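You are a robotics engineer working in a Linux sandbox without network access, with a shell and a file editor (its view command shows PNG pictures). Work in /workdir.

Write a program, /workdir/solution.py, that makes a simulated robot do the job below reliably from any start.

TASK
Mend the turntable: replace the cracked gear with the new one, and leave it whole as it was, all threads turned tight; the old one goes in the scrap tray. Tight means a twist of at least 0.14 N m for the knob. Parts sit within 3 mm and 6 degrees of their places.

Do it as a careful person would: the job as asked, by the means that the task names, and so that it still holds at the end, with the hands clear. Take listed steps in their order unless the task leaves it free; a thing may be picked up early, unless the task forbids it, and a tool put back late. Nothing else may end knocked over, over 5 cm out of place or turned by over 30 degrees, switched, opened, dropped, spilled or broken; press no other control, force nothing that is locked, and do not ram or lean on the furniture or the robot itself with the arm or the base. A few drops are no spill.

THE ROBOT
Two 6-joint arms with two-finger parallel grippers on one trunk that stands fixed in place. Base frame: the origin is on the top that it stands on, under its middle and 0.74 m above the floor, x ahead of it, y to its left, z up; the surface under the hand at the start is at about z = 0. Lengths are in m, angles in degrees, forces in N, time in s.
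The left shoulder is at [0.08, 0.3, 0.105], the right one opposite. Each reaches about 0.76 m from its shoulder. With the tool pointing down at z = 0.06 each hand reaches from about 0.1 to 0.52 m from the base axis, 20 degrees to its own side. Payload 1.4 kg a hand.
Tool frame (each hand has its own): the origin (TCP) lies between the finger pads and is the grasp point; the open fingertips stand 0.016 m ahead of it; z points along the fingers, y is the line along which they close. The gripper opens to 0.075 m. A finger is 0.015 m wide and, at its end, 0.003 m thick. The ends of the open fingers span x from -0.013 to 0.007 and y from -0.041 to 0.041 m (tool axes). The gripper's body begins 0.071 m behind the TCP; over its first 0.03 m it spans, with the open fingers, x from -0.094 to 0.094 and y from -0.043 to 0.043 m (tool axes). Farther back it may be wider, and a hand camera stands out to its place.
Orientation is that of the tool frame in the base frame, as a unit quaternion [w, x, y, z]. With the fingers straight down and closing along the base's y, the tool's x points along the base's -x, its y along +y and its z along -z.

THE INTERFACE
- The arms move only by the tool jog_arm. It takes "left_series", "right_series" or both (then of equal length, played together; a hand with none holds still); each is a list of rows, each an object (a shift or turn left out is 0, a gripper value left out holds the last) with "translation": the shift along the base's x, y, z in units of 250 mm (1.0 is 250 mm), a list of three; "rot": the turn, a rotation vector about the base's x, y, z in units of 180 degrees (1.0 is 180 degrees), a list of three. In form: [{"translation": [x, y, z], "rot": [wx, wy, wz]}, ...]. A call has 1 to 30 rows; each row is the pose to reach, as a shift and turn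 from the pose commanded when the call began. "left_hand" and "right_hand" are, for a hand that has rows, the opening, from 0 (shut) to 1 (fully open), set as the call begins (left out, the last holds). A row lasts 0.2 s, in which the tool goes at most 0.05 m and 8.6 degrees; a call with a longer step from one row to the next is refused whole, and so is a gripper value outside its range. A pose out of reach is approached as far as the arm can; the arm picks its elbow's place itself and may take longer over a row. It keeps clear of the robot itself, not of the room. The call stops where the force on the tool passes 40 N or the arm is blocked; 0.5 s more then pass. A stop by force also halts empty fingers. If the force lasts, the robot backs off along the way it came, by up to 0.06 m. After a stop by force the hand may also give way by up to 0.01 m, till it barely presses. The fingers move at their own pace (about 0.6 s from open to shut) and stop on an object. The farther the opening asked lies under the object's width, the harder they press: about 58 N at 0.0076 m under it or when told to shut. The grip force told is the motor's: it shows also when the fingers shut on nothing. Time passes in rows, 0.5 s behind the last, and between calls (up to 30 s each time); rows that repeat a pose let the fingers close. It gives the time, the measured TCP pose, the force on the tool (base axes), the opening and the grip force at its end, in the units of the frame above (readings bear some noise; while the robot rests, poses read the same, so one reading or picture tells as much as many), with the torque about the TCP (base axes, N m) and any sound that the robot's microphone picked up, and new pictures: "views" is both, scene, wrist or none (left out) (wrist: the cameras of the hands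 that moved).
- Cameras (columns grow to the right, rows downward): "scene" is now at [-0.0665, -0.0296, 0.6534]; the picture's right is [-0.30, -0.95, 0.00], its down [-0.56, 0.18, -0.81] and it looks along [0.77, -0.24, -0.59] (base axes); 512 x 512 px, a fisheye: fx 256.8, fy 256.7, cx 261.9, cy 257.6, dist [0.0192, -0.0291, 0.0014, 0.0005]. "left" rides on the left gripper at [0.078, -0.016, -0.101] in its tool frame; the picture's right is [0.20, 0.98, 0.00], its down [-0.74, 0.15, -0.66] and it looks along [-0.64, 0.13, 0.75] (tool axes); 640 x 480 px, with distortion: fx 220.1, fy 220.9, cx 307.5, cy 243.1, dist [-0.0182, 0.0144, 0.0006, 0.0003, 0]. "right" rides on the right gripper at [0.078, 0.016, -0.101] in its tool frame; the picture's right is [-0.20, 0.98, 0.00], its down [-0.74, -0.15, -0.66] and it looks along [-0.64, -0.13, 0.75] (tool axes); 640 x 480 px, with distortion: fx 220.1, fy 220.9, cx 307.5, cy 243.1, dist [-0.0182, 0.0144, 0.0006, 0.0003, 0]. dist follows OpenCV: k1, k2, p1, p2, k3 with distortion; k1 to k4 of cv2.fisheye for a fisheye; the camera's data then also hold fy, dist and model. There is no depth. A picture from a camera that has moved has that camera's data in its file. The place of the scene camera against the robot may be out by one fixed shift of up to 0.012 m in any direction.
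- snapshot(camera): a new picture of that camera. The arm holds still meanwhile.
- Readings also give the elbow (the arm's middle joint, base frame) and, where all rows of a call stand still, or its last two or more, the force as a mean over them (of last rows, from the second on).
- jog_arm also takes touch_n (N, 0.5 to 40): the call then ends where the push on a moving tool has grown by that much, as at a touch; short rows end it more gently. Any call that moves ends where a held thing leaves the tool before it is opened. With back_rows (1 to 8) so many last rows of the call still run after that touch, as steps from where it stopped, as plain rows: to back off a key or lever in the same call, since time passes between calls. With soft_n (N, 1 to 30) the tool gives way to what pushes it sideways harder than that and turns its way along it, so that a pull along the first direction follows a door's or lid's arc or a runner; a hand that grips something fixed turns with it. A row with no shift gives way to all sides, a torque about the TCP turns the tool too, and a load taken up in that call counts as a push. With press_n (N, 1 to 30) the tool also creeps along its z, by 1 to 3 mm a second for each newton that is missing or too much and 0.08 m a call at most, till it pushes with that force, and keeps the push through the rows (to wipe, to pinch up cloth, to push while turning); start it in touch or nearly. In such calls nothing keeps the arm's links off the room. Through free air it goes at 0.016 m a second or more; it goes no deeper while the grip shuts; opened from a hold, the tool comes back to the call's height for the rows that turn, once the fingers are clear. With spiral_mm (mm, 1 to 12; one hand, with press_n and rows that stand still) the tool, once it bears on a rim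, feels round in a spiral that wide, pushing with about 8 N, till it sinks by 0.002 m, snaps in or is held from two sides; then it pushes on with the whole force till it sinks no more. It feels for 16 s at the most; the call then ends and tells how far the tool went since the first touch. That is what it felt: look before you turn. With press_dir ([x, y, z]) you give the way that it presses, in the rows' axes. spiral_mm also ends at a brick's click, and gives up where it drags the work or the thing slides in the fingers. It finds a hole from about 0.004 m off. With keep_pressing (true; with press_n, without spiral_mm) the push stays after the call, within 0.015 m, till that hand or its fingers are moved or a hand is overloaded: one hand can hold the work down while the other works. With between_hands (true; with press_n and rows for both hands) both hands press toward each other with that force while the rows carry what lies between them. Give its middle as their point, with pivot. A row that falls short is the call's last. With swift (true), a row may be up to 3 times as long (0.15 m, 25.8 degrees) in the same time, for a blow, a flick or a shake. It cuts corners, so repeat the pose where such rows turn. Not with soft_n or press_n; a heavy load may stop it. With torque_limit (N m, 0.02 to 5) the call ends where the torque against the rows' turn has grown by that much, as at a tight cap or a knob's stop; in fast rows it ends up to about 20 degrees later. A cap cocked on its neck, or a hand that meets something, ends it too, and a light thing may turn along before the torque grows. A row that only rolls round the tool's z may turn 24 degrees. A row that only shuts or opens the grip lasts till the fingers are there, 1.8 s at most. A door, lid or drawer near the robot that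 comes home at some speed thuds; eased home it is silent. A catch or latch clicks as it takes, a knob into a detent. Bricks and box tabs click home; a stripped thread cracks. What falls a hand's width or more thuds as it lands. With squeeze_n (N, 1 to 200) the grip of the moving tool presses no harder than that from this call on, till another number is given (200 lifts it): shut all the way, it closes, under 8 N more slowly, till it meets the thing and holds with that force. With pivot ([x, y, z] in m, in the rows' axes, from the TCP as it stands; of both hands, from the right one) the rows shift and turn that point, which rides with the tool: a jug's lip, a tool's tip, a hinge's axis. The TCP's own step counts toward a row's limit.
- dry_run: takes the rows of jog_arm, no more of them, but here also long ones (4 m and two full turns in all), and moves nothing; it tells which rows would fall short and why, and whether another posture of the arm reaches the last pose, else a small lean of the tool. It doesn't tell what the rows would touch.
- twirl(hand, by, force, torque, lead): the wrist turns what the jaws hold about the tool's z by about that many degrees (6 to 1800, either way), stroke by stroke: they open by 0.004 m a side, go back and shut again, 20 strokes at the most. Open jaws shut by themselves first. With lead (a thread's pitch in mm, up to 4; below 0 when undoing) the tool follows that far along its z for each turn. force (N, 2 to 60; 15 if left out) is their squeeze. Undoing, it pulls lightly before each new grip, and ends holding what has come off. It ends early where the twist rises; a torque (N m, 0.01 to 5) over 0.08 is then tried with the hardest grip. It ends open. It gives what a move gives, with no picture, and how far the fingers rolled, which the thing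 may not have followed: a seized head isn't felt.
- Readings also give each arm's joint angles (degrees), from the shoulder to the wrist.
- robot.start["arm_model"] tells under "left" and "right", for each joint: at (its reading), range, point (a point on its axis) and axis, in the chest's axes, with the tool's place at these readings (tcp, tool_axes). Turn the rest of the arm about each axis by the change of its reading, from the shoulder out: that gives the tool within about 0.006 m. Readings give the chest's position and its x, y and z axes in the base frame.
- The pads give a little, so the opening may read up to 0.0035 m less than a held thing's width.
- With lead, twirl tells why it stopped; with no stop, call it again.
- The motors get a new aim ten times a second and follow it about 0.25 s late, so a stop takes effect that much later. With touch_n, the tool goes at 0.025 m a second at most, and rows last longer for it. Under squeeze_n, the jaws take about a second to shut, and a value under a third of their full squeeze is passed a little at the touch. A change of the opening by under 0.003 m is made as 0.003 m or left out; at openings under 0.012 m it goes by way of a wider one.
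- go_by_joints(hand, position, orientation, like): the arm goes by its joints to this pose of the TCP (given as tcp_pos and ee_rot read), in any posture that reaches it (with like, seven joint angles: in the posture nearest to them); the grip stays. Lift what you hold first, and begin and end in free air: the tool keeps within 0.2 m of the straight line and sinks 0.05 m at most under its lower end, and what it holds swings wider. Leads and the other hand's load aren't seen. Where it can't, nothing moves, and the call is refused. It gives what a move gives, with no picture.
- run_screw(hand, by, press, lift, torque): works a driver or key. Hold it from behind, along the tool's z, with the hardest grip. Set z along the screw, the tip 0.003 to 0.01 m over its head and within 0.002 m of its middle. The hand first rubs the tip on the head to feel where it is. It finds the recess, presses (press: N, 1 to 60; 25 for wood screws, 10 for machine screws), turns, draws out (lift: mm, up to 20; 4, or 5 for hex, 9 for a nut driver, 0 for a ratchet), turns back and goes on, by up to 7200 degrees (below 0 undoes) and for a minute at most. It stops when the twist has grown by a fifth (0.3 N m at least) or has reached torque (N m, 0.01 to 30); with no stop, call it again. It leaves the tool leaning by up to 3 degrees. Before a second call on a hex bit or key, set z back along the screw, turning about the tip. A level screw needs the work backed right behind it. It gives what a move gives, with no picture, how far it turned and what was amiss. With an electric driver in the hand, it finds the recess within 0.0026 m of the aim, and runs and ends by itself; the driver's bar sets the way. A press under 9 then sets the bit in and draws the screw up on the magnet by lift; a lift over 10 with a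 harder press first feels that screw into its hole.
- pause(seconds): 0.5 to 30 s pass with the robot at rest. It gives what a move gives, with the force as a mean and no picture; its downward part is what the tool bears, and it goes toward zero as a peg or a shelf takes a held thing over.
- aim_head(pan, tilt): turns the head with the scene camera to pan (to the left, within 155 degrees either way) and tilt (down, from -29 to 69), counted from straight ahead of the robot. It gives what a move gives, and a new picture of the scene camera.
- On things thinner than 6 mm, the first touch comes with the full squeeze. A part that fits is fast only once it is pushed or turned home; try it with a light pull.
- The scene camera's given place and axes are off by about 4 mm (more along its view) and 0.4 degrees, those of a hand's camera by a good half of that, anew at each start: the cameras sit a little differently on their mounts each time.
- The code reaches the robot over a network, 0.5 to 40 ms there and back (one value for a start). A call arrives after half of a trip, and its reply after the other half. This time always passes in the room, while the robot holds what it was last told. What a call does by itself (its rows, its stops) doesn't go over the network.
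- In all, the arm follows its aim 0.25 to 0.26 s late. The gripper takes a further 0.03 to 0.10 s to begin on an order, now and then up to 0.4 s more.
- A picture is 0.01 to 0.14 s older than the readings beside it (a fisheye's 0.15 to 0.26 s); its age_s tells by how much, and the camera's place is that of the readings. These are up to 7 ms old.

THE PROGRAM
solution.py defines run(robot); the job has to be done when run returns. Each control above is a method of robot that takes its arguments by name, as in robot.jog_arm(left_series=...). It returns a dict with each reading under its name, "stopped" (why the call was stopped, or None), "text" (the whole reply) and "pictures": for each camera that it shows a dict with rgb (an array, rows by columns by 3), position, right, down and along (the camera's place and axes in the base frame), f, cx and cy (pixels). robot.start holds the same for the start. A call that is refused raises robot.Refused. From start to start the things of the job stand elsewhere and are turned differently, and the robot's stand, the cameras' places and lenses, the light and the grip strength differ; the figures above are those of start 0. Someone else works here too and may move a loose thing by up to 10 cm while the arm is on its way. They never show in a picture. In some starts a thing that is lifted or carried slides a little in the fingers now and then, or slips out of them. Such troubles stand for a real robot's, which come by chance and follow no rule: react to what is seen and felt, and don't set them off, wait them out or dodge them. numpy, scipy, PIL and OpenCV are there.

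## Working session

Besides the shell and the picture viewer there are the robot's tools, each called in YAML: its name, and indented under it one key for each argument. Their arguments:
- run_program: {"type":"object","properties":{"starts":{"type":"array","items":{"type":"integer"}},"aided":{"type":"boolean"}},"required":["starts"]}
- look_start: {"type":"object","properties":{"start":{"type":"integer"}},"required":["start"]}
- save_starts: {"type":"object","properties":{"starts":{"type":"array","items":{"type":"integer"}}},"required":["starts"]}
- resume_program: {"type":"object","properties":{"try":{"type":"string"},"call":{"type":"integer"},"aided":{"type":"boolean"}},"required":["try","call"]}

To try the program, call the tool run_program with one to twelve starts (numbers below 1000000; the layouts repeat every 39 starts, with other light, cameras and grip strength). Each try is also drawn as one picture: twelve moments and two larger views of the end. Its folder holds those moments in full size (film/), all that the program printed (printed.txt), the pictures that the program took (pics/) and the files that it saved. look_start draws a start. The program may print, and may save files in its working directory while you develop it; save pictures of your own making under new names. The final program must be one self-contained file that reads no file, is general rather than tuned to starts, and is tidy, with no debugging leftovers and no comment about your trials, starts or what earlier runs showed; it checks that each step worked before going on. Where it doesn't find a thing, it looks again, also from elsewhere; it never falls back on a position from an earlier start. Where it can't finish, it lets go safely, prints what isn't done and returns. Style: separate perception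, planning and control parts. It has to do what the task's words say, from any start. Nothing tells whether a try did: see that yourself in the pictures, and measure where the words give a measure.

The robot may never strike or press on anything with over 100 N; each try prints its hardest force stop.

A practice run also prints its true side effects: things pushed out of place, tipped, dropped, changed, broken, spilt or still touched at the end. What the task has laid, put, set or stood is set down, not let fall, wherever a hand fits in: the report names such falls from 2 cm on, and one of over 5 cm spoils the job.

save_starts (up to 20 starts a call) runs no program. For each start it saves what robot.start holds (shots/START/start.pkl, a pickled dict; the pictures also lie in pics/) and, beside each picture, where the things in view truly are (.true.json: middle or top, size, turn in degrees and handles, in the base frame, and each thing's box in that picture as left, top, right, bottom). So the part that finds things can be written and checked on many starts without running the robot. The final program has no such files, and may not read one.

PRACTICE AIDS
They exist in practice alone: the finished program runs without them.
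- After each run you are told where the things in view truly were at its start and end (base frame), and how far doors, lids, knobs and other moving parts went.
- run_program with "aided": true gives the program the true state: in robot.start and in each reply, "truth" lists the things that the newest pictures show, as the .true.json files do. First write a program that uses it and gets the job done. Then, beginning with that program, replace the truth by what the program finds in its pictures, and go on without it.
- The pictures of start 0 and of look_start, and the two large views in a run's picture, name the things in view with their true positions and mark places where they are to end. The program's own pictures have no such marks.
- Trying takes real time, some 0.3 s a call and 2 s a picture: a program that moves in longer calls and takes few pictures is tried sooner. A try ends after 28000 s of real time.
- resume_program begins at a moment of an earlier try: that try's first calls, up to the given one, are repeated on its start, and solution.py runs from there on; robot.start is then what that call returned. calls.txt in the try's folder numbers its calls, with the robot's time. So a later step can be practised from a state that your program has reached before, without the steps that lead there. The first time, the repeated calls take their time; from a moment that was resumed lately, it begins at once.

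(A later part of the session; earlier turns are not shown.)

```bash
cd /workdir; cat src/70_handler.py src/80_task.py
```

```text
class Handler:
    """Finds, grips, carries and sets down the parts with one hand."""
    PLAY = 0.016    # how much wider than a part the fingers open

    def __init__(self, robot, side):
        self.robot = robot
        self.hand, self.idle_hand = Hand(robot, side), Hand(robot, "left" if side == "right" else "right")
        self.work = Workplace(self.hand.model.foot)
        self.planner = Planner(self.hand.model, self.work)
        self.scene_shift = np.zeros(3)
        self.load = self.grip = None

    def look(self):
        view = self.hand.look()
        self.work.learn(view)
        return view

    def scene_view(self):
        view = View(self.robot.snapshot(camera="scene")["pictures"]["scene"])
        view.pose = view.told.shifted(self.scene_shift)
        for hand in (self.hand, self.idle_hand):
            for limb in hand.model.limbs(hand.joints):
                view.hide(limb)
        return view

    def overlook(self):
        view = self.scene_view()
        self.work.learn(view)
        return view

    def outline(self):
        if self.load:
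            return np.r_[hand_outline(self.hand.width), self.grip.apply(part_outline(self.load.kind))]
        return hand_outline(self.hand.opening)

    def envelope(self):
        """Points of the hand and its load that are to be kept clear in travel."""
        return np.r_[self.outline(), hand_outline(0)]

    def carry(self, path, **options):
        """Glide along a path, and see that the load is still there."""
        try:
            self.hand.glide(path, **options)
        finally:
            self.check_load()

    def travel(self, goal, then=()):
        """Go to a pose by a clear way, if there is one and the arm can then take some more poses; tells whether."""
        for route in self.planner.routes(self.hand.tool, goal, self.envelope(), self.load):
            if self.hand.can_follow(route[::-(len(route) // 12 + 1)][::-1] + list(then)):
                self.carry(route, pace=0.02 if self.load else 0.03)
                return True
        return False

    def go_over(self, stances, least):
        """Travel to above the first stance that the arm can take, and return that stance."""
        for stance in stances:
            above = self.planner.over(stance.shifted(self.planner.outward(stance.p)), self.envelope(), self.load, least)
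            if self.hand.model.solve(above)[1] > 0 and self.travel(above, [stance.shifted(UP * 0.018), stance]):
                return stance
        return None

    def rise(self, least=0.03):
        """Go straight up till hand and load are clear of everything, or as far as the arm can."""
        way_out = self.planner.way_out(self.load) if self.load else self.planner.outward(self.hand.tool.p)
        if way_out.any():
            self.carry([self.hand.tool.shifted(UP * 0.006 + shift) for shift in (0, way_out)], pace=0.008, touch_n=25)
        tool = self.hand.tool
        top = min(self.planner.over(tool, self.envelope(), self.load, least).p[2], self.planner.CEILING)
        path = [tool.shifted(UP * rise) for rise in np.arange(top - tool.p[2], 0.002, -0.005)[::-1]]
        path = [pose for pose in path if self.hand.model.solve(pose)[1] > 0.5]
        if path:
            self.carry(path, **({"pace": 0.008, "touch_n": 25} if self.load else {"pace": 0.02}))

    def lookouts(self):
        """Bring the hand to one place after another, from which the cameras see different parts of the bench."""
        for azimuth in (0, -35, 35, 70, -70):
            post = fingers_down(at_height(self.work.foot + direction(azimuth) * 0.24, 0.14), azimuth)
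            if self.travel(post):
                yield

    def guesses(self, part):
        """Places where a part that isn't where it was last seen may be, one after another.

        The knob bears no pattern to tell it from other red things, so it is sought only near that place.
        """
        last, tried = part.pose.p, []
        for _ in chain([None], self.lookouts()):
            spots = self.work.spots(part, self.overlook()) + self.work.spots(part, self.look())
            for spot in sorted(spots, key=lambda spot: gap(spot.p, last) > 0.15):
                if all(gap(spot.p, p) > 0.02 for p in tried) and (part.kind is not KNOB or gap(spot.p, last) < 0.25):
                    tried.append(spot.p)
                    yield spot

    def measure(self, part, search):
        pose = self.work.locate(part, self.look(), search)
        part.pose = pose or part.pose
        return pose is not None

    def inspect(self, knob):
        """Look for a fallen knob from several sides and see how it has come to lie; tells whether that was seen."""
        views = []
        for roll in (0, -75, 75, 0, -75):
            point = knob_footing(knob.pose)
            posts = [fingers_down(point + UP * KNOB.held, self.planner.azimuth(point) + roll * share, lean)
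                     for share, lean in ((1, 0), (0.6, 0), (1, 15))]
            if len(views) < 3 and self.go_over(posts, 0.04):
                view = self.look()
                pose = self.work.locate(knob, view, 0.12)
                if pose:
                    knob.pose, views = pose, views + [view] if gap(pose.p, point) < 0.02 else []
        if len(views) > 1:
            knob.pose, knob.fallen = find_knob_rest(views, knob.pose.p), False
        return not knob.fallen

    def reach_for(self, part, roll_cost=least_roll):
        """Bring the open fingers round a part, following it if it has been moved."""
        guesses, opening, inspected = self.guesses(part), part.kind.width + self.PLAY, False
        for _ in range(14):
            aside = min(np.linalg.norm(self.planner.outward(part.pose.p)), (Hand.FULL_OPENING - opening) / 2)
            self.hand.set_fingers(opening + 2 * aside)
            doubtful = part.kind is KNOB and part.fallen
            if doubtful:
                inspected = self.inspect(part)
            expected, stances = part.pose, self.planner.grasps(part, self.outline(), roll_cost, aside)
            stance = (inspected or not doubtful) and self.go_over(stances, 0.04)
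            if not (stance and (self.measure(part, 0.12) or inspected)):
                part.pose, part.fallen = next(guesses, None) or expected, True
                if part.pose is expected:
                    break
                continue
            if np.linalg.norm(part.pose.p - expected.p) > 0.01 or abs(part.pose.tilt - expected.tilt) > 3:
                continue
            stance, expected = stance.shifted(part.pose.p - expected.p), part.pose
            self.hand.glide([stance.shifted(UP * 0.015)], pace=0.015)
            if not self.measure(part, 0.015):
                self.measure(part, 0.12)    # it has been moved, or else it is hidden from so low down
            if np.linalg.norm(part.pose.p - expected.p) < 0.004:
                return self.hand.settle(stance.shifted(part.pose.p - expected.p), 0.0013)
            self.rise()
        raise Setback(f"the {part.name} was not found at rest within reach")

    def holds(self, part):
        return self.hand.squeeze > 10 and -0.005 < self.hand.width - part.kind.width < 0.003

    def close_on(self, part):
        self.hand.set_fingers(0)
        if not self.holds(part):
            part.fallen = True
            raise Setback(f"the fingers missed the {part.name}")

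    def pick(self, part, roll_cost=least_roll):
        """Have a part in the hand, clear of everything."""
        if not self.load:
            self.reach_for(part, roll_cost)
            self.close_on(part)
            self.take(part)
        self.rise()

    def take(self, part):
        """Count a part that the fingers have shut on as the load; they have drawn it into their middle."""
        self.load, self.grip = part, self.hand.tool.inverse() @ part.pose
        self.grip.p[1] = 0

    def check_hold(self, part):
        if not self.holds(part):
            self.load, part.fallen = None, True
            part.pose = level(at_height(part.pose.p, self.work.support(part.pose.p, part)), part.pose.yaw)
            raise Setback(f"the {part.name} slipped out of the fingers")

    def check_load(self):
        if self.load:
            self.load.pose = self.hand.tool @ self.grip
            self.check_hold(self.load)

    def measure_grip(self):
        """See how the load sits in the fingers; returns the view, or None if the load can't be made out."""
        view, tool = self.look(), self.hand.tool
        pivot = tool @ Pose(UP * 0.01)
        frames = [pivot @ Pose(R=turn([0, pitch, 0])) @ pivot.inverse() @ tool @ self.grip for pitch in (0, -9, 9)]
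        pose = self.load.find(view, frames[:1] if self.load.kind is KNOB else frames, 0.015)
        if pose:
            self.load.pose, self.grip = pose, tool.inverse() @ pose
        return view if pose else None

    def release(self):
        part = self.load
        part.pose, self.load = self.hand.tool @ self.grip, None
        part.fallen = self.grip.tilt < SQUARE_GRIP
        self.hand.set_fingers(part.kind.width + self.PLAY)
        self.rise(0.04)

    def set_down(self, stance):
        """Lower the load till it is felt to stand, and let it go."""
        self.carry([stance.shifted(UP * 0.022)], pace=0.012)
        self.hand.correct(stance.shifted(UP * 0.018))
        touched = any(self.hand.lower(stance.p[2] - 0.016) and self.hand.tool.p[2] < stance.p[2] + 0.008
                      for _ in range(2))
        self.check_load()
        if not touched:
            self.work.forget(self.load.pose.p, self.load.kind.radius)
            raise Setback(f"the {self.load.name} didn't come to stand where it should")
        self.release()

    def park(self, reserved=()):
        """Set the load down on a bare part of the bench."""
        part = self.load
        self.measure_grip()
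        self.overlook()
        for point in self.planner.parking(part, reserved):
            stance = self.go_over(self.planner.set_downs(part, self.grip, self.outline(), point, False), 0.03)
            if stance:
                before = self.grip
                self.measure_grip()
                self.set_down(stance @ before @ self.grip.inverse() if self.grip.angle(before) > 7 else stance)
                self.measure(part, 0.03)
                return
        raise Setback(f"there is no room to set the {part.name} down")

    def recover(self):
        """After a setback, open fingers that hold nothing and get clear."""
        with suppress(Setback):
            self.check_load()
        if not self.load:
            self.hand.set_fingers(min(max(self.hand.width + self.PLAY, 0.045), Hand.FULL_OPENING))
        self.rise(0.01)


# -------------------------------------------------------------------- task

def find_turntable(robot):
    """Rough pose of the platter on the turntable, looking round for it if need be."""
    for pan in (None, 0, -45, 45, -90, 90):
        reply = robot.start if pan is None else robot.aim_head(pan=pan, tilt=55)
        view = View(reply["pictures"]["scene"])
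        score, platter = spot_platter(view, Pose([0.3, 0, PLATTER.seat]), 0.6)
        if score > 0.45 and spot_discs(view, Pose(at_height(platter.p, KNOB.seat)), 0.02, KNOB, "red", 0.4):
            return platter
    return None


class Repair(Handler):
    """The steps of the job. Each can be begun again from whatever state a setback has left."""
    STROKE = 90    # the hand rolls this far to either side as it works the knob
    TIGHT = 0.4    # N m: the 0.14 that is asked, the friction in the reading and a margin

    def __init__(self, robot, platter):
        super().__init__(robot, "left" if platter.p[1] > 0 else "right")
        self.work.platter.pose = platter
        self.seats = {}
        self.strokes = self.thread = 0    # the strokes from the knob to its seat, and those of the whole thread

    @property
    def spindle(self):
        return self.work.housing.p

    @property
    def facing(self):
        return self.planner.azimuth(self.work.platter.pose.p if self.work.housing is None else self.spindle)

    def seated(self, part):
        pose, seat = part.pose, self.seats[part.kind]
        askew = part.kind is PLATTER and abs(wrap(pose.yaw - seat.yaw)) > 4
        return gap(pose.p, seat.p) < 0.005 and abs(pose.p[2] - seat.p[2]) < 0.007 and pose.tilt < 4 and not askew

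    def calibrate(self):
        """Learn the errors of the arm's readings from views of the platter's markers; returns all the views taken."""
        hand, platter, facing = self.hand, self.work.platter, self.facing
        reach = min(0.28, gap(platter.pose.p, self.work.foot))
        azimuth = self.planner.azimuth(hand.tool.p)
        sightings, views = [], [(hand.joints, hand.look())]
        hand.glide([fingers_down(at_height(self.work.foot + direction(azimuth) * reach, 0.155), azimuth)])
        views.append((hand.joints, hand.look()))
        for out, z, roll, lean in ((0, 0.15, 0, 0), (0, 0.15, 70, 0), (0.02, 0.2, 0, 15), (0, 0.15, -70, 0),
                                   (0, 0.138, 0, 0)):
            point = at_height(platter.pose.p + direction(facing) * out, z)
            hand.follow([fingers_down(point, facing + roll, lean)])
            hand.nudge(np.zeros(3))
            view = hand.look()
            views.append((hand.joints, view))
            seen = platter.find(view, [platter.pose], 0.06)
            if seen:
                sightings.append((hand.joints, view.told, view.pose.inverse() @ seen))
                platter.pose = hand.model.calibrate(sightings, level(at_height(seen.p, PLATTER.seat), seen.yaw))
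        if len(sightings) < 4:
            raise Setback("the platter's markers could not be made out")
        for joints, view in views:
            view.pose = hand.model.camera(joints, view.told)
            self.work.learn(view)
        return [view for _, view in views]

    def spot_new_gear(self, views):
        """Its pose by its teeth where a hand's view shows them, or else by its size and colour."""
        gear = self.work.new_gear
        poses = (spot if view.fisheye else gear.find(view, [spot], 0.02)
                 for view in views for spot in self.work.spots(gear, view))
        return next(filter(None, poses), None)

    def survey(self):
        work = self.work
        aim = (work.platter.pose.p + work.foot + [0.2, 0, 0]) / 2
        self.robot.aim_head(pan=heading(aim), tilt=60)
        first = self.scene_view()
        score, rough = spot_platter(first, work.platter.pose, 0.04)
        rough = rough if score > 0.4 else work.platter.pose
        views = self.calibrate()
        platter = work.platter.pose
        self.scene_shift = self.scene_shift + platter.p - rough.p
        first.pose = first.told.shifted(self.scene_shift)
        work.learn(first)
        work.housing = level(at_height(platter.p, 0), housing_yaw(views, platter.p))
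        work.knob.pose = level(at_height(platter.p, KNOB.seat))
        self.seats = {PLATTER: platter, KNOB: work.knob.pose}
        for views in chain([views], ([self.look()] for _ in self.lookouts())):
            scene = self.overlook()
            work.tray = work.tray or find_tray(scene, work.foot, 0.55) or find_tray(first, work.foot, 0.55)
            work.new_gear.pose = work.new_gear.pose or self.spot_new_gear(views + [scene, first])
            if work.tray and work.new_gear.pose:
                return
        raise Setback("the scrap tray or the new gear is nowhere to be seen")

    def roll_to(self, roll, knob, rest=grip_pose(KNOB), turning=20, **options):
        """Roll the hand about the knob, whose underside is to be at this point; rest is the tool's pose on it."""
        start = wrap(tool_yaw(self.hand.tool) - self.facing)
        path = [level(knob, self.facing + angle - tool_yaw(rest)) @ rest
                for angle in np.linspace(start, roll, int(abs(roll - start) / 15) + 2)[1:]]
        return self.hand.follow(path, turning=turning, swift=turning > 8, **options)

    def swing_back(self, roll):
        """Let go of the knob, roll back and grip it anew."""
        knob = self.work.knob
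        self.hand.set_fingers(KNOB.width + self.PLAY)
        if not self.roll_to(roll, knob.pose.p):
            raise Setback("the hand was stopped as it swung back")
        self.hand.aim = self.hand.aim.towards(self.hand.read, 0.3)
        self.close_on(knob)

    def on_thread(self, strokes):
        """Note that the knob lies so many strokes from its seat; returns where its underside then is."""
        self.strokes = strokes
        self.work.knob.pose = self.seats[KNOB].shifted(UP * max(strokes, 0) * THREAD_PITCH / 2)
        return self.work.knob.pose.p

    def comes_up(self):
        """Pull lightly on what the fingers hold till it rises or pulls back; if it is fast, go back down."""
        hand = self.hand
        rest, z = hand.aim, hand.tool.p[2]
        for pull in (0.005, 0.003, 0.003, 0.003):
            hand.nudge(UP * pull, pace=0.006)
            if hand.tool.p[2] - z > 0.0035:
                return True
            if hand.lift < -8 and hand.tool.p[2] - z < 0.3 * (hand.aim.p - rest.p)[2]:
                break
        hand.jog([rest, rest])
        return False

    def knob_is_fast(self):
        """Feel whether the knob in the fingers is on its thread; if it isn't, it becomes the load."""
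        knob = self.work.knob
        if gap(knob.pose.p, self.spindle) < 0.008:
            free = self.comes_up()
            self.check_hold(knob)
            if not free:
                return True
            knob.pose = self.hand.tool @ grip_pose(KNOB).inverse()
        self.take(knob)
        return False

    def grip_knob(self, start):
        """Grip the knob wherever it is, on the spindle at the start of a stroke; tells whether it is fast."""
        knob = self.work.knob
        if self.load:
            return False
        on_spindle = gap(knob.pose.p, self.spindle) < 0.008
        self.reach_for(knob, (lambda yaw, roll: abs(roll - start) / 5) if on_spindle else least_roll)
        self.close_on(knob)
        return self.knob_is_fast()

    def unscrew(self):
        fast = self.grip_knob(-self.STROKE)
        while fast:
            if self.strokes > 40:
                raise Setback("the knob doesn't come off")
            self.roll_to(self.STROKE, self.on_thread(self.strokes + 1))
            self.thread = self.strokes
            self.check_hold(self.work.knob)
            fast = self.knob_is_fast()
            if fast:
                self.swing_back(-self.STROKE)

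    def park_knob(self):
        self.unscrew()    # it may have dropped back on to its thread
        self.rise()
        self.park([Solid(Pose(point), (PLATTER.radius,), PLATTER.height)
                   for point in self.planner.parking(self.work.platter)[:1]])

    def park_platter(self):
        self.pick(self.work.platter)
        self.park()

    def grip_old_gear(self):
        """Grip the cracked gear, noting how its teeth lie for the new one to mesh as they do."""
        gear = self.work.old_gear
        gear.pose = level(at_height(self.spindle, GEAR.seat))
        self.reach_for(gear)
        self.seats[GEAR] = level(at_height(self.spindle, GEAR.seat), gear.pose.yaw)
        self.close_on(gear)
        self.take(gear)

    def scrap_gear(self):
        work, gear = self.work, self.work.old_gear
        self.pick(gear)
        self.measure_grip()
        work.tray = find_tray(self.overlook(), work.tray.p, 0.15) or work.tray
        for _ in range(6):
            floor = work.tray.p + UP * TRAY_FLOOR
            stance = self.go_over(self.planner.set_downs(gear, self.grip, self.outline(), floor, True), 0.03)
            hidden = gear.pose.apply(cylinder(GEAR.radius + 0.002, 0, GEAR.height))
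            tray = find_tray(self.look(), floor, 0.12, hidden) or find_tray(self.overlook(), work.foot, 0.55)
            work.tray = tray or work.tray
            if stance and tray and gap(tray.p, floor) < 0.008:
                break
        else:
            raise Setback("the scrap tray was not found at rest within reach")
        self.set_down(stance)
        self.measure(gear, 0.03)
        if Solid(work.tray, TRAY[:2], 0).outside(gear.pose.p) > -0.015 or gear.pose.p[2] > TRAY[2] / 2:
            raise Setback("the cracked gear doesn't lie in the tray")

    def seat_roll(self, part, yaw):
        """The hand's roll at the spindle for a part that it grips with this heading in the part's frame."""
        if part.kind is KNOB:
            return self.STROKE
        return wrap(self.seats[part.kind].yaw + yaw - self.facing, TOOTH_PITCH if part.kind is GEAR else 360)

    def seat_stance(self, part):
        """The tool's pose that has the load on its seat, level and turned as it is to be."""
        rest = self.grip.inverse()
        yaw = tool_yaw(rest)
        return level(self.seats[part.kind].p, self.facing + self.seat_roll(part, yaw) - yaw) @ rest

    def hover(self, part):
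        """Bring a part over the spindle; returns the tool's pose on the seat. An awkward grip is changed first."""
        def roll_cost(yaw, roll):
            return abs(self.seat_roll(part, yaw - part.pose.yaw) / 30 if part.kind is PLATTER else roll / 45)

        for _ in range(6):
            self.pick(part, roll_cost)
            self.measure_grip()
            stance, tilt = self.seat_stance(part), self.grip.tilt
            above = stance.shifted(UP * (SPINDLE_TOP + 0.018 - self.seats[part.kind].p[2]))
            if not (tilt > SQUARE_GRIP and self.travel(above, [stance])):
                self.park()
                continue
            self.measure_grip()
            if abs(self.grip.tilt - tilt) < 4:
                return self.seat_stance(part)
        raise Setback(f"there is no way to bring the {part.name} to the spindle")

    def ring(self, radius, count):
        return list(direction(self.facing + np.arange(count) * 360 / count) * radius)

    def tries(self, part, stance):
        """Hold the load just over the stud, and then at places ever farther round it."""
        above = stance.shifted(UP * (SPINDLE_TOP + 0.003 - self.seats[part.kind].p[2]))
        for offset in self.ring(0, 2) + self.ring(0.002, 5) + self.ring(0.004, 9):
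            self.hand.settle(above.shifted(offset), 0.0008)
            self.check_load()
            yield offset

    def coax(self):
        """Work the load past an edge that it has caught on."""
        hand = self.hand
        rest, z = hand.aim, hand.tool.p[2]
        for offset in self.ring(0, 1) + self.ring(0.002, 3) + self.ring(0.003, 4):
            hand.tap(rest.shifted(offset), 0.006, TOOTH_PITCH / 2)
            self.check_load()
            if hand.tool.p[2] < z - 0.003:
                break
        hand.nudge(hand.read.p - hand.aim.p)

    def fit(self, part):
        """Slide a part down the spindle to its seat."""
        hand, stance = self.hand, self.hover(part)
        on_stud = stance.p[2] + SPINDLE_TOP - self.seats[part.kind].p[2] - 0.004
        home = stance.p[2] + 0.006
        for _ in self.tries(part, stance):
            hand.lower(stance.p[2] - 0.005, 12)
            if hand.tool.p[2] < on_stud:
                break
        for _ in range(3):
            self.check_load()
            if home < hand.tool.p[2] < on_stud:
                self.coax()
                hand.lower(stance.p[2] - 0.005, 14)
        if hand.tool.p[2] > home:
            raise Setback(f"the {part.name} didn't go down the spindle")
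        self.release()
        if not (self.measure(part, 0.01) and self.seated(part)):
            raise Setback(f"the {part.name} doesn't sit in its place")

    def start_thread(self):
        """Give the knob a first stroke on the stud, and let it go only once it is felt to be fast."""
        hand, knob = self.hand, self.work.knob
        stance = self.hover(knob)
        for offset in self.tries(knob, stance):
            hand.lower(stance.p[2], 8)
            touch = at_height(self.spindle + offset, (hand.tool @ self.grip).p[2])
            self.roll_to(-self.STROKE, touch - UP * 0.0015, self.grip.inverse())
            self.check_load()
            free = self.comes_up()
            self.check_load()
            if not free:
                self.load = None
                self.on_thread(self.thread - 1)
                return
            hand.nudge(UP * 0.004)
            self.roll_to(self.STROKE, touch + UP * 0.01, self.grip.inverse())
        raise Setback("the knob doesn't take its thread")

    def twist_home(self):
        """Turn on by small steps; tells whether the twist rose to that of a tight knob."""
        for _ in range(10):
            self.hand.nudge(np.zeros(3), -UP * 2)
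            if self.hand.twist > self.TIGHT:
                return True
        return False

    def screw_on(self):
        knob = self.work.knob
        if not self.grip_knob(self.STROKE):
            self.start_thread()
        for _ in range(self.thread + 8):
            self.swing_back(self.STROKE)
            near = self.strokes <= 4
            stopped = not self.roll_to(-self.STROKE, self.on_thread(self.strokes - 1), turning=8 if near else 20,
                                       torque_limit=0.2 if near else 0.3)
            self.check_hold(knob)
            if stopped and self.twist_home():
                self.on_thread(0)
                self.hand.set_fingers(KNOB.width + self.PLAY)
                return self.rise(0.04)
        raise Setback("the knob doesn't get tight")

    def check(self):
        """See that the platter is in its place and the knob right down on it."""
        work, view = self.work, self.look()
        platter = work.platter.find(view, [self.seats[PLATTER]], 0.01)
        if platter is None:
            raise Setback("the platter's markers could not be made out")
        work.platter.pose, seat = platter, level(platter.p + UP * (KNOB.seat - PLATTER.seat))
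        knob = work.knob.find(view, [seat], 0.01)
        if not (self.seated(work.platter) and knob and gap(knob.p, seat.p) < 0.0025):
            raise Setback("the platter or the knob doesn't sit in its place")

    def steps(self):
        return [("survey the bench", self.survey),
                ("unscrew the knob", self.unscrew),
                ("put the knob aside", self.park_knob),
                ("put the platter aside", self.park_platter),
                ("grip the cracked gear", self.grip_old_gear),
                ("put the cracked gear in the scrap tray", self.scrap_gear),
                ("fit the new gear", lambda: self.fit(self.work.new_gear)),
                ("fit the platter", lambda: self.fit(self.work.platter)),
                ("screw the knob on tight", self.screw_on),
                ("check the turntable", self.check)]

    def attempt(self, name, step):
        """Try a step several times; tells whether it came off."""
        for _ in range(6):
            try:
                step()
                return True
            except (Setback, self.robot.Refused) as setback:
                print(f"Trouble at '{name}': {setback}.")
            with suppress(Setback, self.robot.Refused):
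                self.recover()
        return False

    def withdraw(self):
        """Put down whatever is still held, and take the hand away from the work."""
        if self.load:
            self.attempt("put down what is held", lambda: self.load and self.park())
        with suppress(Setback, self.robot.Refused):
            self.rise()
            next(self.lookouts(), None)


def run(robot):
    platter = find_turntable(robot)
    if platter is None:
        print("Nothing is done: the turntable is nowhere to be seen.")
        return
    repair = Repair(robot, platter)
    steps = repair.steps()
    while steps and repair.attempt(*steps[0]):
        del steps[0]
    repair.withdraw()
    print("Not done: " + ", ".join(name for name, _ in steps) + "." if steps else "The turntable is mended.")
```

```bash
cd /workdir; cat src/20_geom.py src/30_camera.py src/32_pattern.py src/34_find.py
```

```text
# ---------------------------------------------------------------- geometry

UP = np.array([0.0, 0.0, 1.0])
FINGERS_DOWN = np.diag([-1.0, 1.0, -1.0])


def turn(vector):
    """Rotation matrix of a rotation vector given in degrees."""
    return cv2.Rodrigues(np.radians(np.asarray(vector, float)))[0]


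def turn_vector(matrix):
    return np.degrees(Rotation.from_matrix(matrix).as_rotvec())


def wrap(angle, period=360.0):
    return (angle + period / 2) % period - period / 2


def direction(angle):
    """Level unit vectors at these headings."""
    a = np.radians(angle)
    return np.stack([np.cos(a), np.sin(a), 0 * a], -1)


def heading(vector):
    return float(np.degrees(np.arctan2(vector[1], vector[0])))


def at_height(point, z):
    return np.array([point[0], point[1], z], float)


class Pose:
    """A rigid frame: origin p and axes R."""

    def __init__(self, p=(0, 0, 0), R=None):
        self.p = np.array(p, float)
        self.R = np.eye(3) if R is None else np.array(R, float)

    def __matmul__(self, other):
        return Pose(self.p + self.R @ other.p, self.R @ other.R)

    def inverse(self):
        return Pose(-self.R.T @ self.p, self.R.T)

    def apply(self, points):
        return np.asarray(points, float) @ self.R.T + self.p

    def shifted(self, shift):
        return Pose(self.p + shift, self.R)

    def turned(self, vector):
        return Pose(self.p, turn(vector) @ self.R)

    def towards(self, other, share):
        return Pose(self.p + share * (other.p - self.p),
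                    turn(share * turn_vector(other.R @ self.R.T)) @ self.R)

    def angle(self, other):
        return float(np.linalg.norm(turn_vector(other.R @ self.R.T)))

    @property
    def yaw(self):
        return heading([self.R[0, 0] + self.R[1, 1], self.R[1, 0] - self.R[0, 1]])

    @property
    def tilt(self):
        return float(np.degrees(np.arccos(np.clip(self.R[2, 2], -1, 1))))


def level(point, yaw=0.0):
    return Pose(point, turn(UP * yaw))


def fingers_down(point, yaw, lean=0.0):
    """Tool pose with the camera looking along the heading yaw; lean tips the fingers that way."""
    return Pose(point, turn(UP * yaw) @ turn([0, -lean, 0]) @ FINGERS_DOWN)


def tool_yaw(tool):
    return Pose(R=tool.R @ FINGERS_DOWN).yaw


def gap(a, b):
    """Level distance between two points."""
    return float(np.hypot(a[0] - b[0], a[1] - b[1]))


def plane_grid(frame, half, step):
    """Points of a square grid in the x-y plane of a frame; rows follow x, columns y."""
    n = int(round(half / step))
    x, y = np.mgrid[-n:n + 1, -n:n + 1] * step
    return frame.apply(np.stack([x, y, 0 * x], -1))


def cylinder(radius, *heights):
    """Points round the z axis at these heights."""
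    return np.concatenate([direction(np.arange(0, 360, 10)) * radius + UP * z for z in heights])


@dataclass
class Solid:
    """An upright box, or a cylinder where only one half size is given, that reaches from the bench to a top."""
    pose: Pose
    half: tuple
    top: float
    wall: float = np.inf    # its thickness, if it is hollow

    def outside(self, points):
        """How far points lie outside its outline; negative within it."""
        x, y, _ = np.moveaxis((points - self.pose.p) @ turn(UP * self.pose.yaw), -1, 0)
        if len(self.half) == 1:
            return np.hypot(x, y) - self.half[0]
        x, y = np.abs(x) - self.half[0], np.abs(y) - self.half[1]
        return np.hypot(np.maximum(x, 0), np.maximum(y, 0)) + np.minimum(np.maximum(x, y), 0)

    def heights(self, points):
        outside = self.outside(points)
        return self.top * ((outside < 0) & (outside > -self.wall))


# -------------------------------------------------------------- perception

class View:
    """A picture with its lens and the pose of its camera."""

    def __init__(self, picture):
        self.rgb = np.ascontiguousarray(picture["rgb"], np.uint8)
        self.red = self.rgb[..., 0].astype(np.float32)
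        axes = np.array([picture["right"], picture["down"], picture["along"]], float).T
        self.told = Pose(picture["position"], Rotation.from_matrix(axes).as_matrix())
        self.pose = self.told
        self.focal = np.array([picture["f"], picture.get("fy", picture["f"])], float)
        self.centre = np.array([picture["cx"], picture["cy"]], float)
        self.dist = np.array(picture["dist"], float)
        self.fisheye = picture.get("model") == "fisheye"
        self.shown = np.ones_like(self.red)    # zero where the robot itself may be in the way

    def project(self, points):
        """Pixels of points in the base frame; what lies behind the lens falls outside the picture."""
        x, y, z = np.moveaxis((np.asarray(points, float) - self.pose.p) @ self.pose.R, -1, 0)
        k = self.dist
        if self.fisheye:
            r = np.maximum(np.hypot(x, y), 1e-12)
            t = np.minimum(np.arctan2(r, z), 1.5)
            gain = t * (1 + k[0] * t ** 2 + k[1] * t ** 4 + k[2] * t ** 6 + k[3] * t ** 8) / r
            u, v = x * gain, y * gain
        else:
            z = np.maximum(z, 0.3 * np.hypot(x, y) + 1e-9)
            x, y = x / z, y / z
            r2 = x * x + y * y
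            gain = 1 + k[0] * r2 + k[1] * r2 ** 2 + k[4] * r2 ** 3
            u = x * gain + 2 * k[2] * x * y + k[3] * (r2 + 2 * x * x)
            v = y * gain + k[2] * (r2 + 2 * y * y) + 2 * k[3] * x * y
        return np.stack([u, v], -1) * self.focal + self.centre

    def sample(self, image, points):
        """Values of an image at the pixels of a two-dimensional array of points."""
        pixels = self.project(points).astype(np.float32)
        return cv2.remap(image, pixels[..., 0], pixels[..., 1], cv2.INTER_CUBIC)

    @cached_property
    def colours(self):
        """Masks of the colours that matter, judged against the green of the bench to cancel the camera's cast."""
        r, g, b = np.moveaxis(np.log(cv2.GaussianBlur(self.rgb.astype(np.float32), (0, 0), 0.6) + 2), -1, 0)
        red, blue, lit = r - g, b - g, np.maximum(r, g) > np.log(22)
        green = lit & (red < -0.1) & (red > -0.45) & (blue < -0.02) & (blue > -0.35)
        bench = [np.median(c[green]) for c in (red, blue, g)] if green.sum() > 2000 else (-0.23, -0.14, 4.7)
        red, blue, bright = red - bench[0], blue - bench[1], g - bench[2]
        paint = np.clip((0.31 * red - 0.55 * blue) / 0.4, 0, 1.3) * (bright > -0.3)    # the share of yellow line
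        bare = np.hypot(red - 0.31 * paint, blue + 0.55 * paint) < 0.115
        masks = {"bench": bare & (bright > -0.9),
                 "white": (np.hypot(red - 0.25, blue - 0.11) < 0.18) & ~bare & (bright > -0.7),
                 "tan": (red > 0.36) & (blue < -0.2) & ~bare, "orange": (red > 0.62) & (blue < -0.35),
                 "red": (red > np.clip(0.65 - blue, 0.6, 0.75)) & (blue > -0.35)}
        return {name: (mask & lit).astype(np.float32) for name, mask in masks.items()}

    def hide(self, points):
        self.shown *= 1 - self.silhouette(points)

    def shows(self, point):
        return self.sample(self.shown, np.reshape(point, (1, 1, 3)))[0, 0] > 0.5

    def silhouette(self, points):
        """Mask of the pixels that a convex body through these points covers."""
        mask = np.zeros(self.red.shape, np.uint8)
        hull = cv2.convexHull(np.round(self.project(points) * 16).astype(np.int32))
        return cv2.fillConvexPoly(mask, hull, 1, cv2.LINE_8, 4).astype(np.float32)


def peak(scores):
    """Value of the highest score and its offset from the middle of the array, to a part of a cell."""
    i, j = np.unravel_index(np.argmax(scores), scores.shape)
    if not (0 < i < scores.shape[0] - 1 and 0 < j < scores.shape[1] - 1):
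        return -1.0, np.zeros(2)
    fine = [0.5 * (a - c) / (a - 2 * b + c - 1e-9) for a, b, c in (scores[i - 1:i + 2, j], scores[i, j - 1:j + 2])]
    return float(scores[i, j]), np.array([i, j]) + fine - (np.array(scores.shape) - 1) / 2


MARKER_BITS = np.array([np.pad(np.pad([[int(bit) for bit in row] for row in code.split()], 1), 1, constant_values=1)
                        for code in MARKER_CODES], float)


def draw_marker(index, x, y):
    row, column = (np.clip(np.floor((a / MARKER_SIDE + 0.5) * 7).astype(int) + 1, 0, 8) for a in (x, y))
    return MARKER_BITS[index][row, column]


def draw_teeth(index, x, y):
    centre = TOOTH_PATTERN.centres[index]
    x, y = x + centre[0], y + centre[1]
    off_tooth = np.abs(wrap(np.degrees(np.arctan2(y, x)), TOOTH_PITCH)) / TOOTH_PITCH
    return (np.hypot(x, y) < np.interp(off_tooth, [0.10, 0.22, 0.30], [0.0281, 0.0261, 0.0237])) * 1.0


class Pattern:
    """Patches on the flat face of a part, by which its pose is measured.

    Each stage gives the grid step, the search distance, the blur and the least correlation of one round of matching.
    """

    def __init__(self, centres, half, draw, stages, least, tolerance):
        self.centres, self.half, self.draw = centres, half, draw
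        self.stages, self.least, self.tolerance = stages, least, tolerance

    @lru_cache(maxsize=None)
    def template(self, index, step, blur):
        n = int(self.half / step)
        x, y = np.mgrid[-4 * n - 2:4 * n + 3, -4 * n - 2:4 * n + 3] * step / 4
        return ndimage.gaussian_filter(self.draw(index, x, y), 4 * blur / step)[2::4, 2::4].astype(np.float32)

    def match(self, view, part, step, search, blur, least):
        """The patches that lie near where this pose puts them, and their pixels."""
        points, pixels = [], []
        for index, centre in enumerate(self.centres):
            template = self.template(index, step, blur)
            grid = plane_grid(part @ Pose(centre), (len(template) // 2) * step + search, step)
            score, offset = peak(cv2.matchTemplate(view.sample(view.red, grid), template, cv2.TM_CCOEFF_NORMED))
            if score > least:
                points.append(centre)
                pixels.append(view.project(part.apply(centre + np.r_[offset * step, 0])))
        return np.array(points), np.array(pixels)

    def track(self, view, guess, stiffness=0.005):
        """Pose of the part from a close guess, or None; stiffness holds it to the guess's height and tilt."""
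        def moved(x):
            return guess @ Pose(x[:3] * 1e-3, turn(x[3:]))

        def misfit(x):
            return np.r_[(view.project(moved(x).apply(points)) - pixels).ravel(), stiffness * x[2:5]]

        x = np.zeros(6)
        for stage in self.stages:
            points, pixels = self.match(view, moved(x), *stage)
            if len(points) < self.least:
                return None
            x = least_squares(misfit, x, loss="soft_l1", f_scale=0.3).x
        errors = np.hypot(*misfit(x)[:-3].reshape(-1, 2).T)
        return moved(x) if np.sum(errors < self.tolerance) >= self.least else None


MARKER_PATTERN = Pattern(
    direction(45.0 * np.arange(8)) * MARKER_RING + UP * PLATTER.face, MARKER_SIDE / 2 + 0.002, draw_marker,
    ((0.001, 0.012, 0.0012, 0.6), (0.0005, 0.005, 0.0007, 0.75), (0.0004, 0.002, 0.0006, 0.85),
     (0.0004, 0.002, 0.0006, 0.85)), least=4, tolerance=0.4)
TOOTH_PATTERN = Pattern(
    direction(TOOTH_PITCH * np.arange(TEETH)) * 0.0255 + UP * GEAR.face, 0.005, draw_teeth,
    ((0.0004, 0.0024, 0.0006, 0.7), (0.0003, 0.0015, 0.0005, 0.75), (0.0003, 0.0012, 0.0005, 0.75)),
    least=7, tolerance=1.0)


def face_grid(frame, kind, half, step):
    return plane_grid(frame @ Pose(UP * kind.face), half, step)


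@lru_cache(maxsize=None)
def platter_template(yaw, step):
    points = plane_grid(level((0, 0, 0), -yaw), PLATTER.radius + 2 * step, step / 2)
    radius = np.hypot(points[..., 0], points[..., 1])
    picture = np.where(radius < PLATTER.radius, 1.0, 0.3)
    for index, centre in enumerate(MARKER_PATTERN.centres):
        picture *= draw_marker(index, points[..., 0] - centre[0], points[..., 1] - centre[1])
    picture[(radius < 0.028) | (radius > PLATTER.radius + 0.005)] = 0.6
    return ndimage.gaussian_filter(picture, 1.5)[::2, ::2].astype(np.float32)


def spot_platter(view, frame, search):
    """Score and rough pose of the platter, if it lies in the x-y plane of a frame."""
    step = 0.0024
    image = view.sample(view.red, face_grid(frame, PLATTER, search + PLATTER.radius, step / 2))
    image = np.sqrt(np.maximum(cv2.GaussianBlur(image, (0, 0), 1)[::2, ::2], 0))
    image[::2] += 0.5    # keeps the correlation defined where the picture is blank
    spots = [peak(cv2.matchTemplate(image, platter_template(yaw, step), cv2.TM_CCOEFF_NORMED)) + (yaw,)
             for yaw in range(0, 360, 6)]
    score, offset, yaw = max(spots, key=lambda spot: spot[0])
    return score, frame @ level(np.r_[offset * step, 0], yaw)


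def find_platter(view, frames, search):
    for frame in frames:
        platter = MARKER_PATTERN.track(view, frame)
        platter = platter or MARKER_PATTERN.track(view, spot_platter(view, frame, search)[1])
        if platter:
            return platter
    return None


def spot_teeth(view, frame, search, colour):
    """Score and rough pose of a gear of this colour, if it lies in the x-y plane of a frame."""
    step = 0.0006
    x, y, _ = np.moveaxis(plane_grid(Pose(), GEAR.radius + 0.002, step), -1, 0)
    ring, face = np.exp(-((np.hypot(x, y) - 0.0257) / 0.0018) ** 2), np.hypot(x, y) < 0.022
    grid = face_grid(frame, GEAR, search + GEAR.radius, step)
    image = np.log(np.maximum(view.sample(view.red, grid), 0) + 10)
    detail = image - cv2.GaussianBlur(image, (0, 0), 0.002 / step)
    detail /= np.sqrt(cv2.GaussianBlur(detail ** 2, (0, 0), 0.003 / step) + 0.03 ** 2)
    cosine, sine = (correlate(detail, ring * wave(TEETH * np.arctan2(y, x)) / ring.sum()) for wave in (np.cos, np.sin))
    strength = np.hypot(cosine, sine) * (correlate(view.sample(view.colours[colour], grid), face / face.sum()) > 0.4)
    score, offset = peak(strength)
    best = np.argmax(strength)
    return score, frame @ level(np.r_[offset * step, 0], heading([cosine.flat[best], sine.flat[best]]) / TEETH)


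def find_gear(view, frames, search, colour):
    score, guess = max((spot_teeth(view, frame, search, colour) for frame in frames), key=lambda spot: spot[0])
    return TOOTH_PATTERN.track(view, guess, stiffness=0.1) if score > 0.2 else None


def correlate(image, kernel):
    return cv2.matchTemplate(image.astype(np.float32), kernel.astype(np.float32), cv2.TM_CCORR)


def spot_shapes(view, evidence, frame, half, search, step, rim):
    """Places in the x-y plane of a frame where the evidence fills an outline but not its rim, the best first."""
    points = plane_grid(Pose(), np.linalg.norm(half) + rim, step)
    image = view.sample(evidence, plane_grid(frame, search + np.linalg.norm(half) + rim, step))
    yaws = range(0, 180, 10) if len(half) > 1 else [0]
    scores = []
    for yaw in yaws:
        outside = Solid(level((0, 0, 0), yaw), half, 0).outside(points)
        within, around = outside < 0, (outside > 0.3 * rim) & (outside < rim)
        scores.append(correlate(image, within / within.sum() - around / around.sum()))
    best, turns = np.max(scores, 0), np.argmax(scores, 0)
    cells = np.argwhere((best == ndimage.maximum_filter(best, int(2 * half[0] / step))) & (best > 0.3))
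    spots = [(best[i, j], frame @ level(np.r_[([i, j] - (np.array(best.shape) - 1) / 2) * step, 0], yaws[turns[i, j]]))
             for i, j in cells]
    return sorted(spots, key=lambda spot: -spot[0])


def spot_discs(view, frame, search, kind, colour, least):
    """Rough poses of round patches of a part's size and colour, the best first."""
    evidence = view.colours[colour] - 0.5 * view.colours["bench"]
    spots = spot_shapes(view, evidence, frame @ Pose(UP * kind.face), (kind.radius,), search, 0.002, 0.016)
    return [pose @ Pose(-UP * kind.face) for score, pose in spots if score > least]


KNOB_BODIES = (cylinder(KNOB.width / 2, 0.0105, 0.020), cylinder(0.008, 0, 0.0105))    # its head and its stem


def knob_footing(knob):
    """The point under the middle of the knob's head, at the height of whatever it lies on."""
    return at_height(knob.apply(UP * KNOB.face), knob.apply(np.concatenate(KNOB_BODIES))[:, 2].min())


def knob_rests(footing):
    """The poses in which the knob can lie: upright, on head and stem, on the rim of its head, or upside down."""
    turns = [(0, 0), (180, 0)] + [(tilt, yaw) for tilt in (53, 90) for yaw in range(0, 360, 6)]
    poses = [level((0, 0, 0), yaw) @ Pose(R=turn([0, tilt, 0])) for tilt, yaw in turns]
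    return [pose.shifted(footing - knob_footing(pose)) for pose in poses]


def bore_evidence(view, knob):
    """Positive where a pose turns the knob's bore to the camera and a dark spot is there, negative where none is."""
    sight = view.pose.p - knob.p
    if -knob.R[:, 2] @ sight < 0.4 * np.linalg.norm(sight):
        return 0.0
    face = cv2.blur(view.sample(view.red, plane_grid(knob, 0.005, 0.0005)), (4, 4))
    return 0.7 - face[6:-6, 6:-6].min() / (np.percentile(face, 70) + 1)


def sight_plane(view, point):
    """A frame at a point: level, unless it has to be tipped to face a camera that sees it at a flat angle."""
    sight = view.pose.p - point
    slant = heading([sight[2], gap(view.pose.p, point)])
    return level(point, heading(sight)) @ Pose(R=turn([0, max(slant - 42, 0), 0]))


def fit_knob(view, frame, poses):
    """Shift each pose along a frame's x-y plane on to the red patch there; returns how well they fit, and where."""
    step, half, eye = 0.0005, 0.034, frame.inverse().apply(view.pose.p)
    seen = view.sample(view.colours["red"], plane_grid(frame, half, step)) > 0.5
    seen = ndimage.binary_fill_holes(ndimage.binary_opening(seen, iterations=2))
    scores, places = np.zeros(len(poses)), np.array([knob.p for knob in poses])
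    for index, knob in enumerate(poses if seen.any() else ()):
        for _ in range(2):
            drawn = np.zeros(seen.shape, np.uint8)
            for rays in ((frame.inverse() @ knob).apply(body) - eye for body in KNOB_BODIES):
                cells = ((eye - rays * eye[2] / rays[:, 2:])[:, 1::-1] + half) / step
                cv2.fillConvexPoly(drawn, cv2.convexHull(np.round(cells * 16).astype(np.int32)), 1, cv2.LINE_8, 4)
            knob = knob.shifted(frame.R[:, :2] @ (np.argwhere(seen).mean(0) - np.argwhere(drawn).mean(0)) * step)
        scores[index] = np.sum(seen & drawn) / np.sum(seen | drawn) + 0.3 * bore_evidence(view, knob)
        places[index] = knob.p
    return scores, places


def find_knob(view, poses, search):
    """Pose of the knob by its outline, taking it to lie as one of these poses of one footing does; or None."""
    frame, fits = sight_plane(view, poses[0].apply(UP * KNOB.face)), []
    for spot in spot_discs(view, frame @ Pose(-UP * KNOB.face), search, KNOB, "red", 0.5)[:3]:
        shift = spot.apply(UP * KNOB.face) - frame.p
        fits += zip(*fit_knob(view, frame.shifted(shift), [knob.shifted(shift) for knob in poses]), poses)
    score, place, knob = max(fits, key=lambda fit: fit[0], default=(0, None, None))
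    return Pose(place, knob.R) if score > 0.7 else None


def find_knob_rest(views, footing):
    """How the knob lies at a footing. One outline leaves that open, so the views have to be from different sides."""
    frame, poses = Pose(footing + UP * KNOB.face), knob_rests(footing)
    scores, places = map(np.array, zip(*(fit_knob(view, frame, poses) for view in views)))
    weights = np.clip(scores.max(1) - 0.75, 1e-6, 0.15)    # a view that shows it only in part counts for less
    middles = np.average(places, 0, weights)
    best = np.argmax(np.average(scores - 20 * np.linalg.norm(places - middles, axis=2), 0, weights))
    return Pose(middles[best], poses[best].R)


def find_tray(view, centre, search, hidden=None):
    """Pose of the scrap tray; hidden holds the points of a part that may hang in front of it."""
    shown = 1 if hidden is None else 1 - view.silhouette(hidden)
    orange, bench = view.colours["orange"] * shown, view.colours["bench"]
    frame = Pose(at_height(centre, TRAY[2] / 2))
    for score, tray in spot_shapes(view, orange - 0.5 * bench, frame, TRAY[:2], search, 0.003, 0.025)[:1]:
        inside = plane_grid(tray, 0.045, 0.003)
        if score > 0.5 and view.sample(orange, inside).mean() > 0.25 and view.sample(bench, inside).mean() < 0.1:
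            return level(at_height(tray.p, 0), tray.yaw)
    return None


def housing_yaw(views, spindle):
    """The turn of the housing about the spindle at which it covers least of what is seen as bench."""
    grids = [plane_grid(Pose(at_height(spindle, z)), 0.12, 0.003) for z in (0, HOUSING[2])]
    bench = np.max([view.sample(view.colours["bench"], grid) for view in views for grid in grids], 0) > 0.5
    return min(range(0, 180, 3), key=lambda yaw: np.clip(
        0.008 - Solid(level(spindle, yaw), HOUSING[:2], 0).outside(grids[0][bench]), 0, None).sum())


@dataclass
class Part:
    """A loose part, with the pose at which it was last seen."""
    name: str
    kind: Kind
    colour: str
    pose: Pose = None
    fallen: bool = False    # it may lie any way up

    @property
    def toppled(self):
        return self.kind is KNOB and self.pose.tilt > 30

    def solids(self):
        lift = self.pose.p[2] + self.kind.radius * np.sin(np.radians(min(self.pose.tilt, 90)))
        return [Solid(self.pose, (self.kind.radius,), lift + self.kind.face),
                Solid(self.pose, (self.kind.width / 2,), self.pose.p[2] + self.kind.height)]

    def spot(self, view, centre, search):
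        if self.kind is not PLATTER:
            return spot_discs(view, Pose(centre), search, self.kind, self.colour, 0.9)[:3]
        score, platter = spot_platter(view, Pose(centre), search)
        return [platter] if score > 0.45 else []

    def find(self, view, frames, search):
        """Its pose in a close view, near one of these frames, or None."""
        if self.kind is PLATTER:
            return find_platter(view, frames, search)
        if self.kind is KNOB:
            return find_knob(view, frames, search)
        return find_gear(view, frames, search, self.colour)
```

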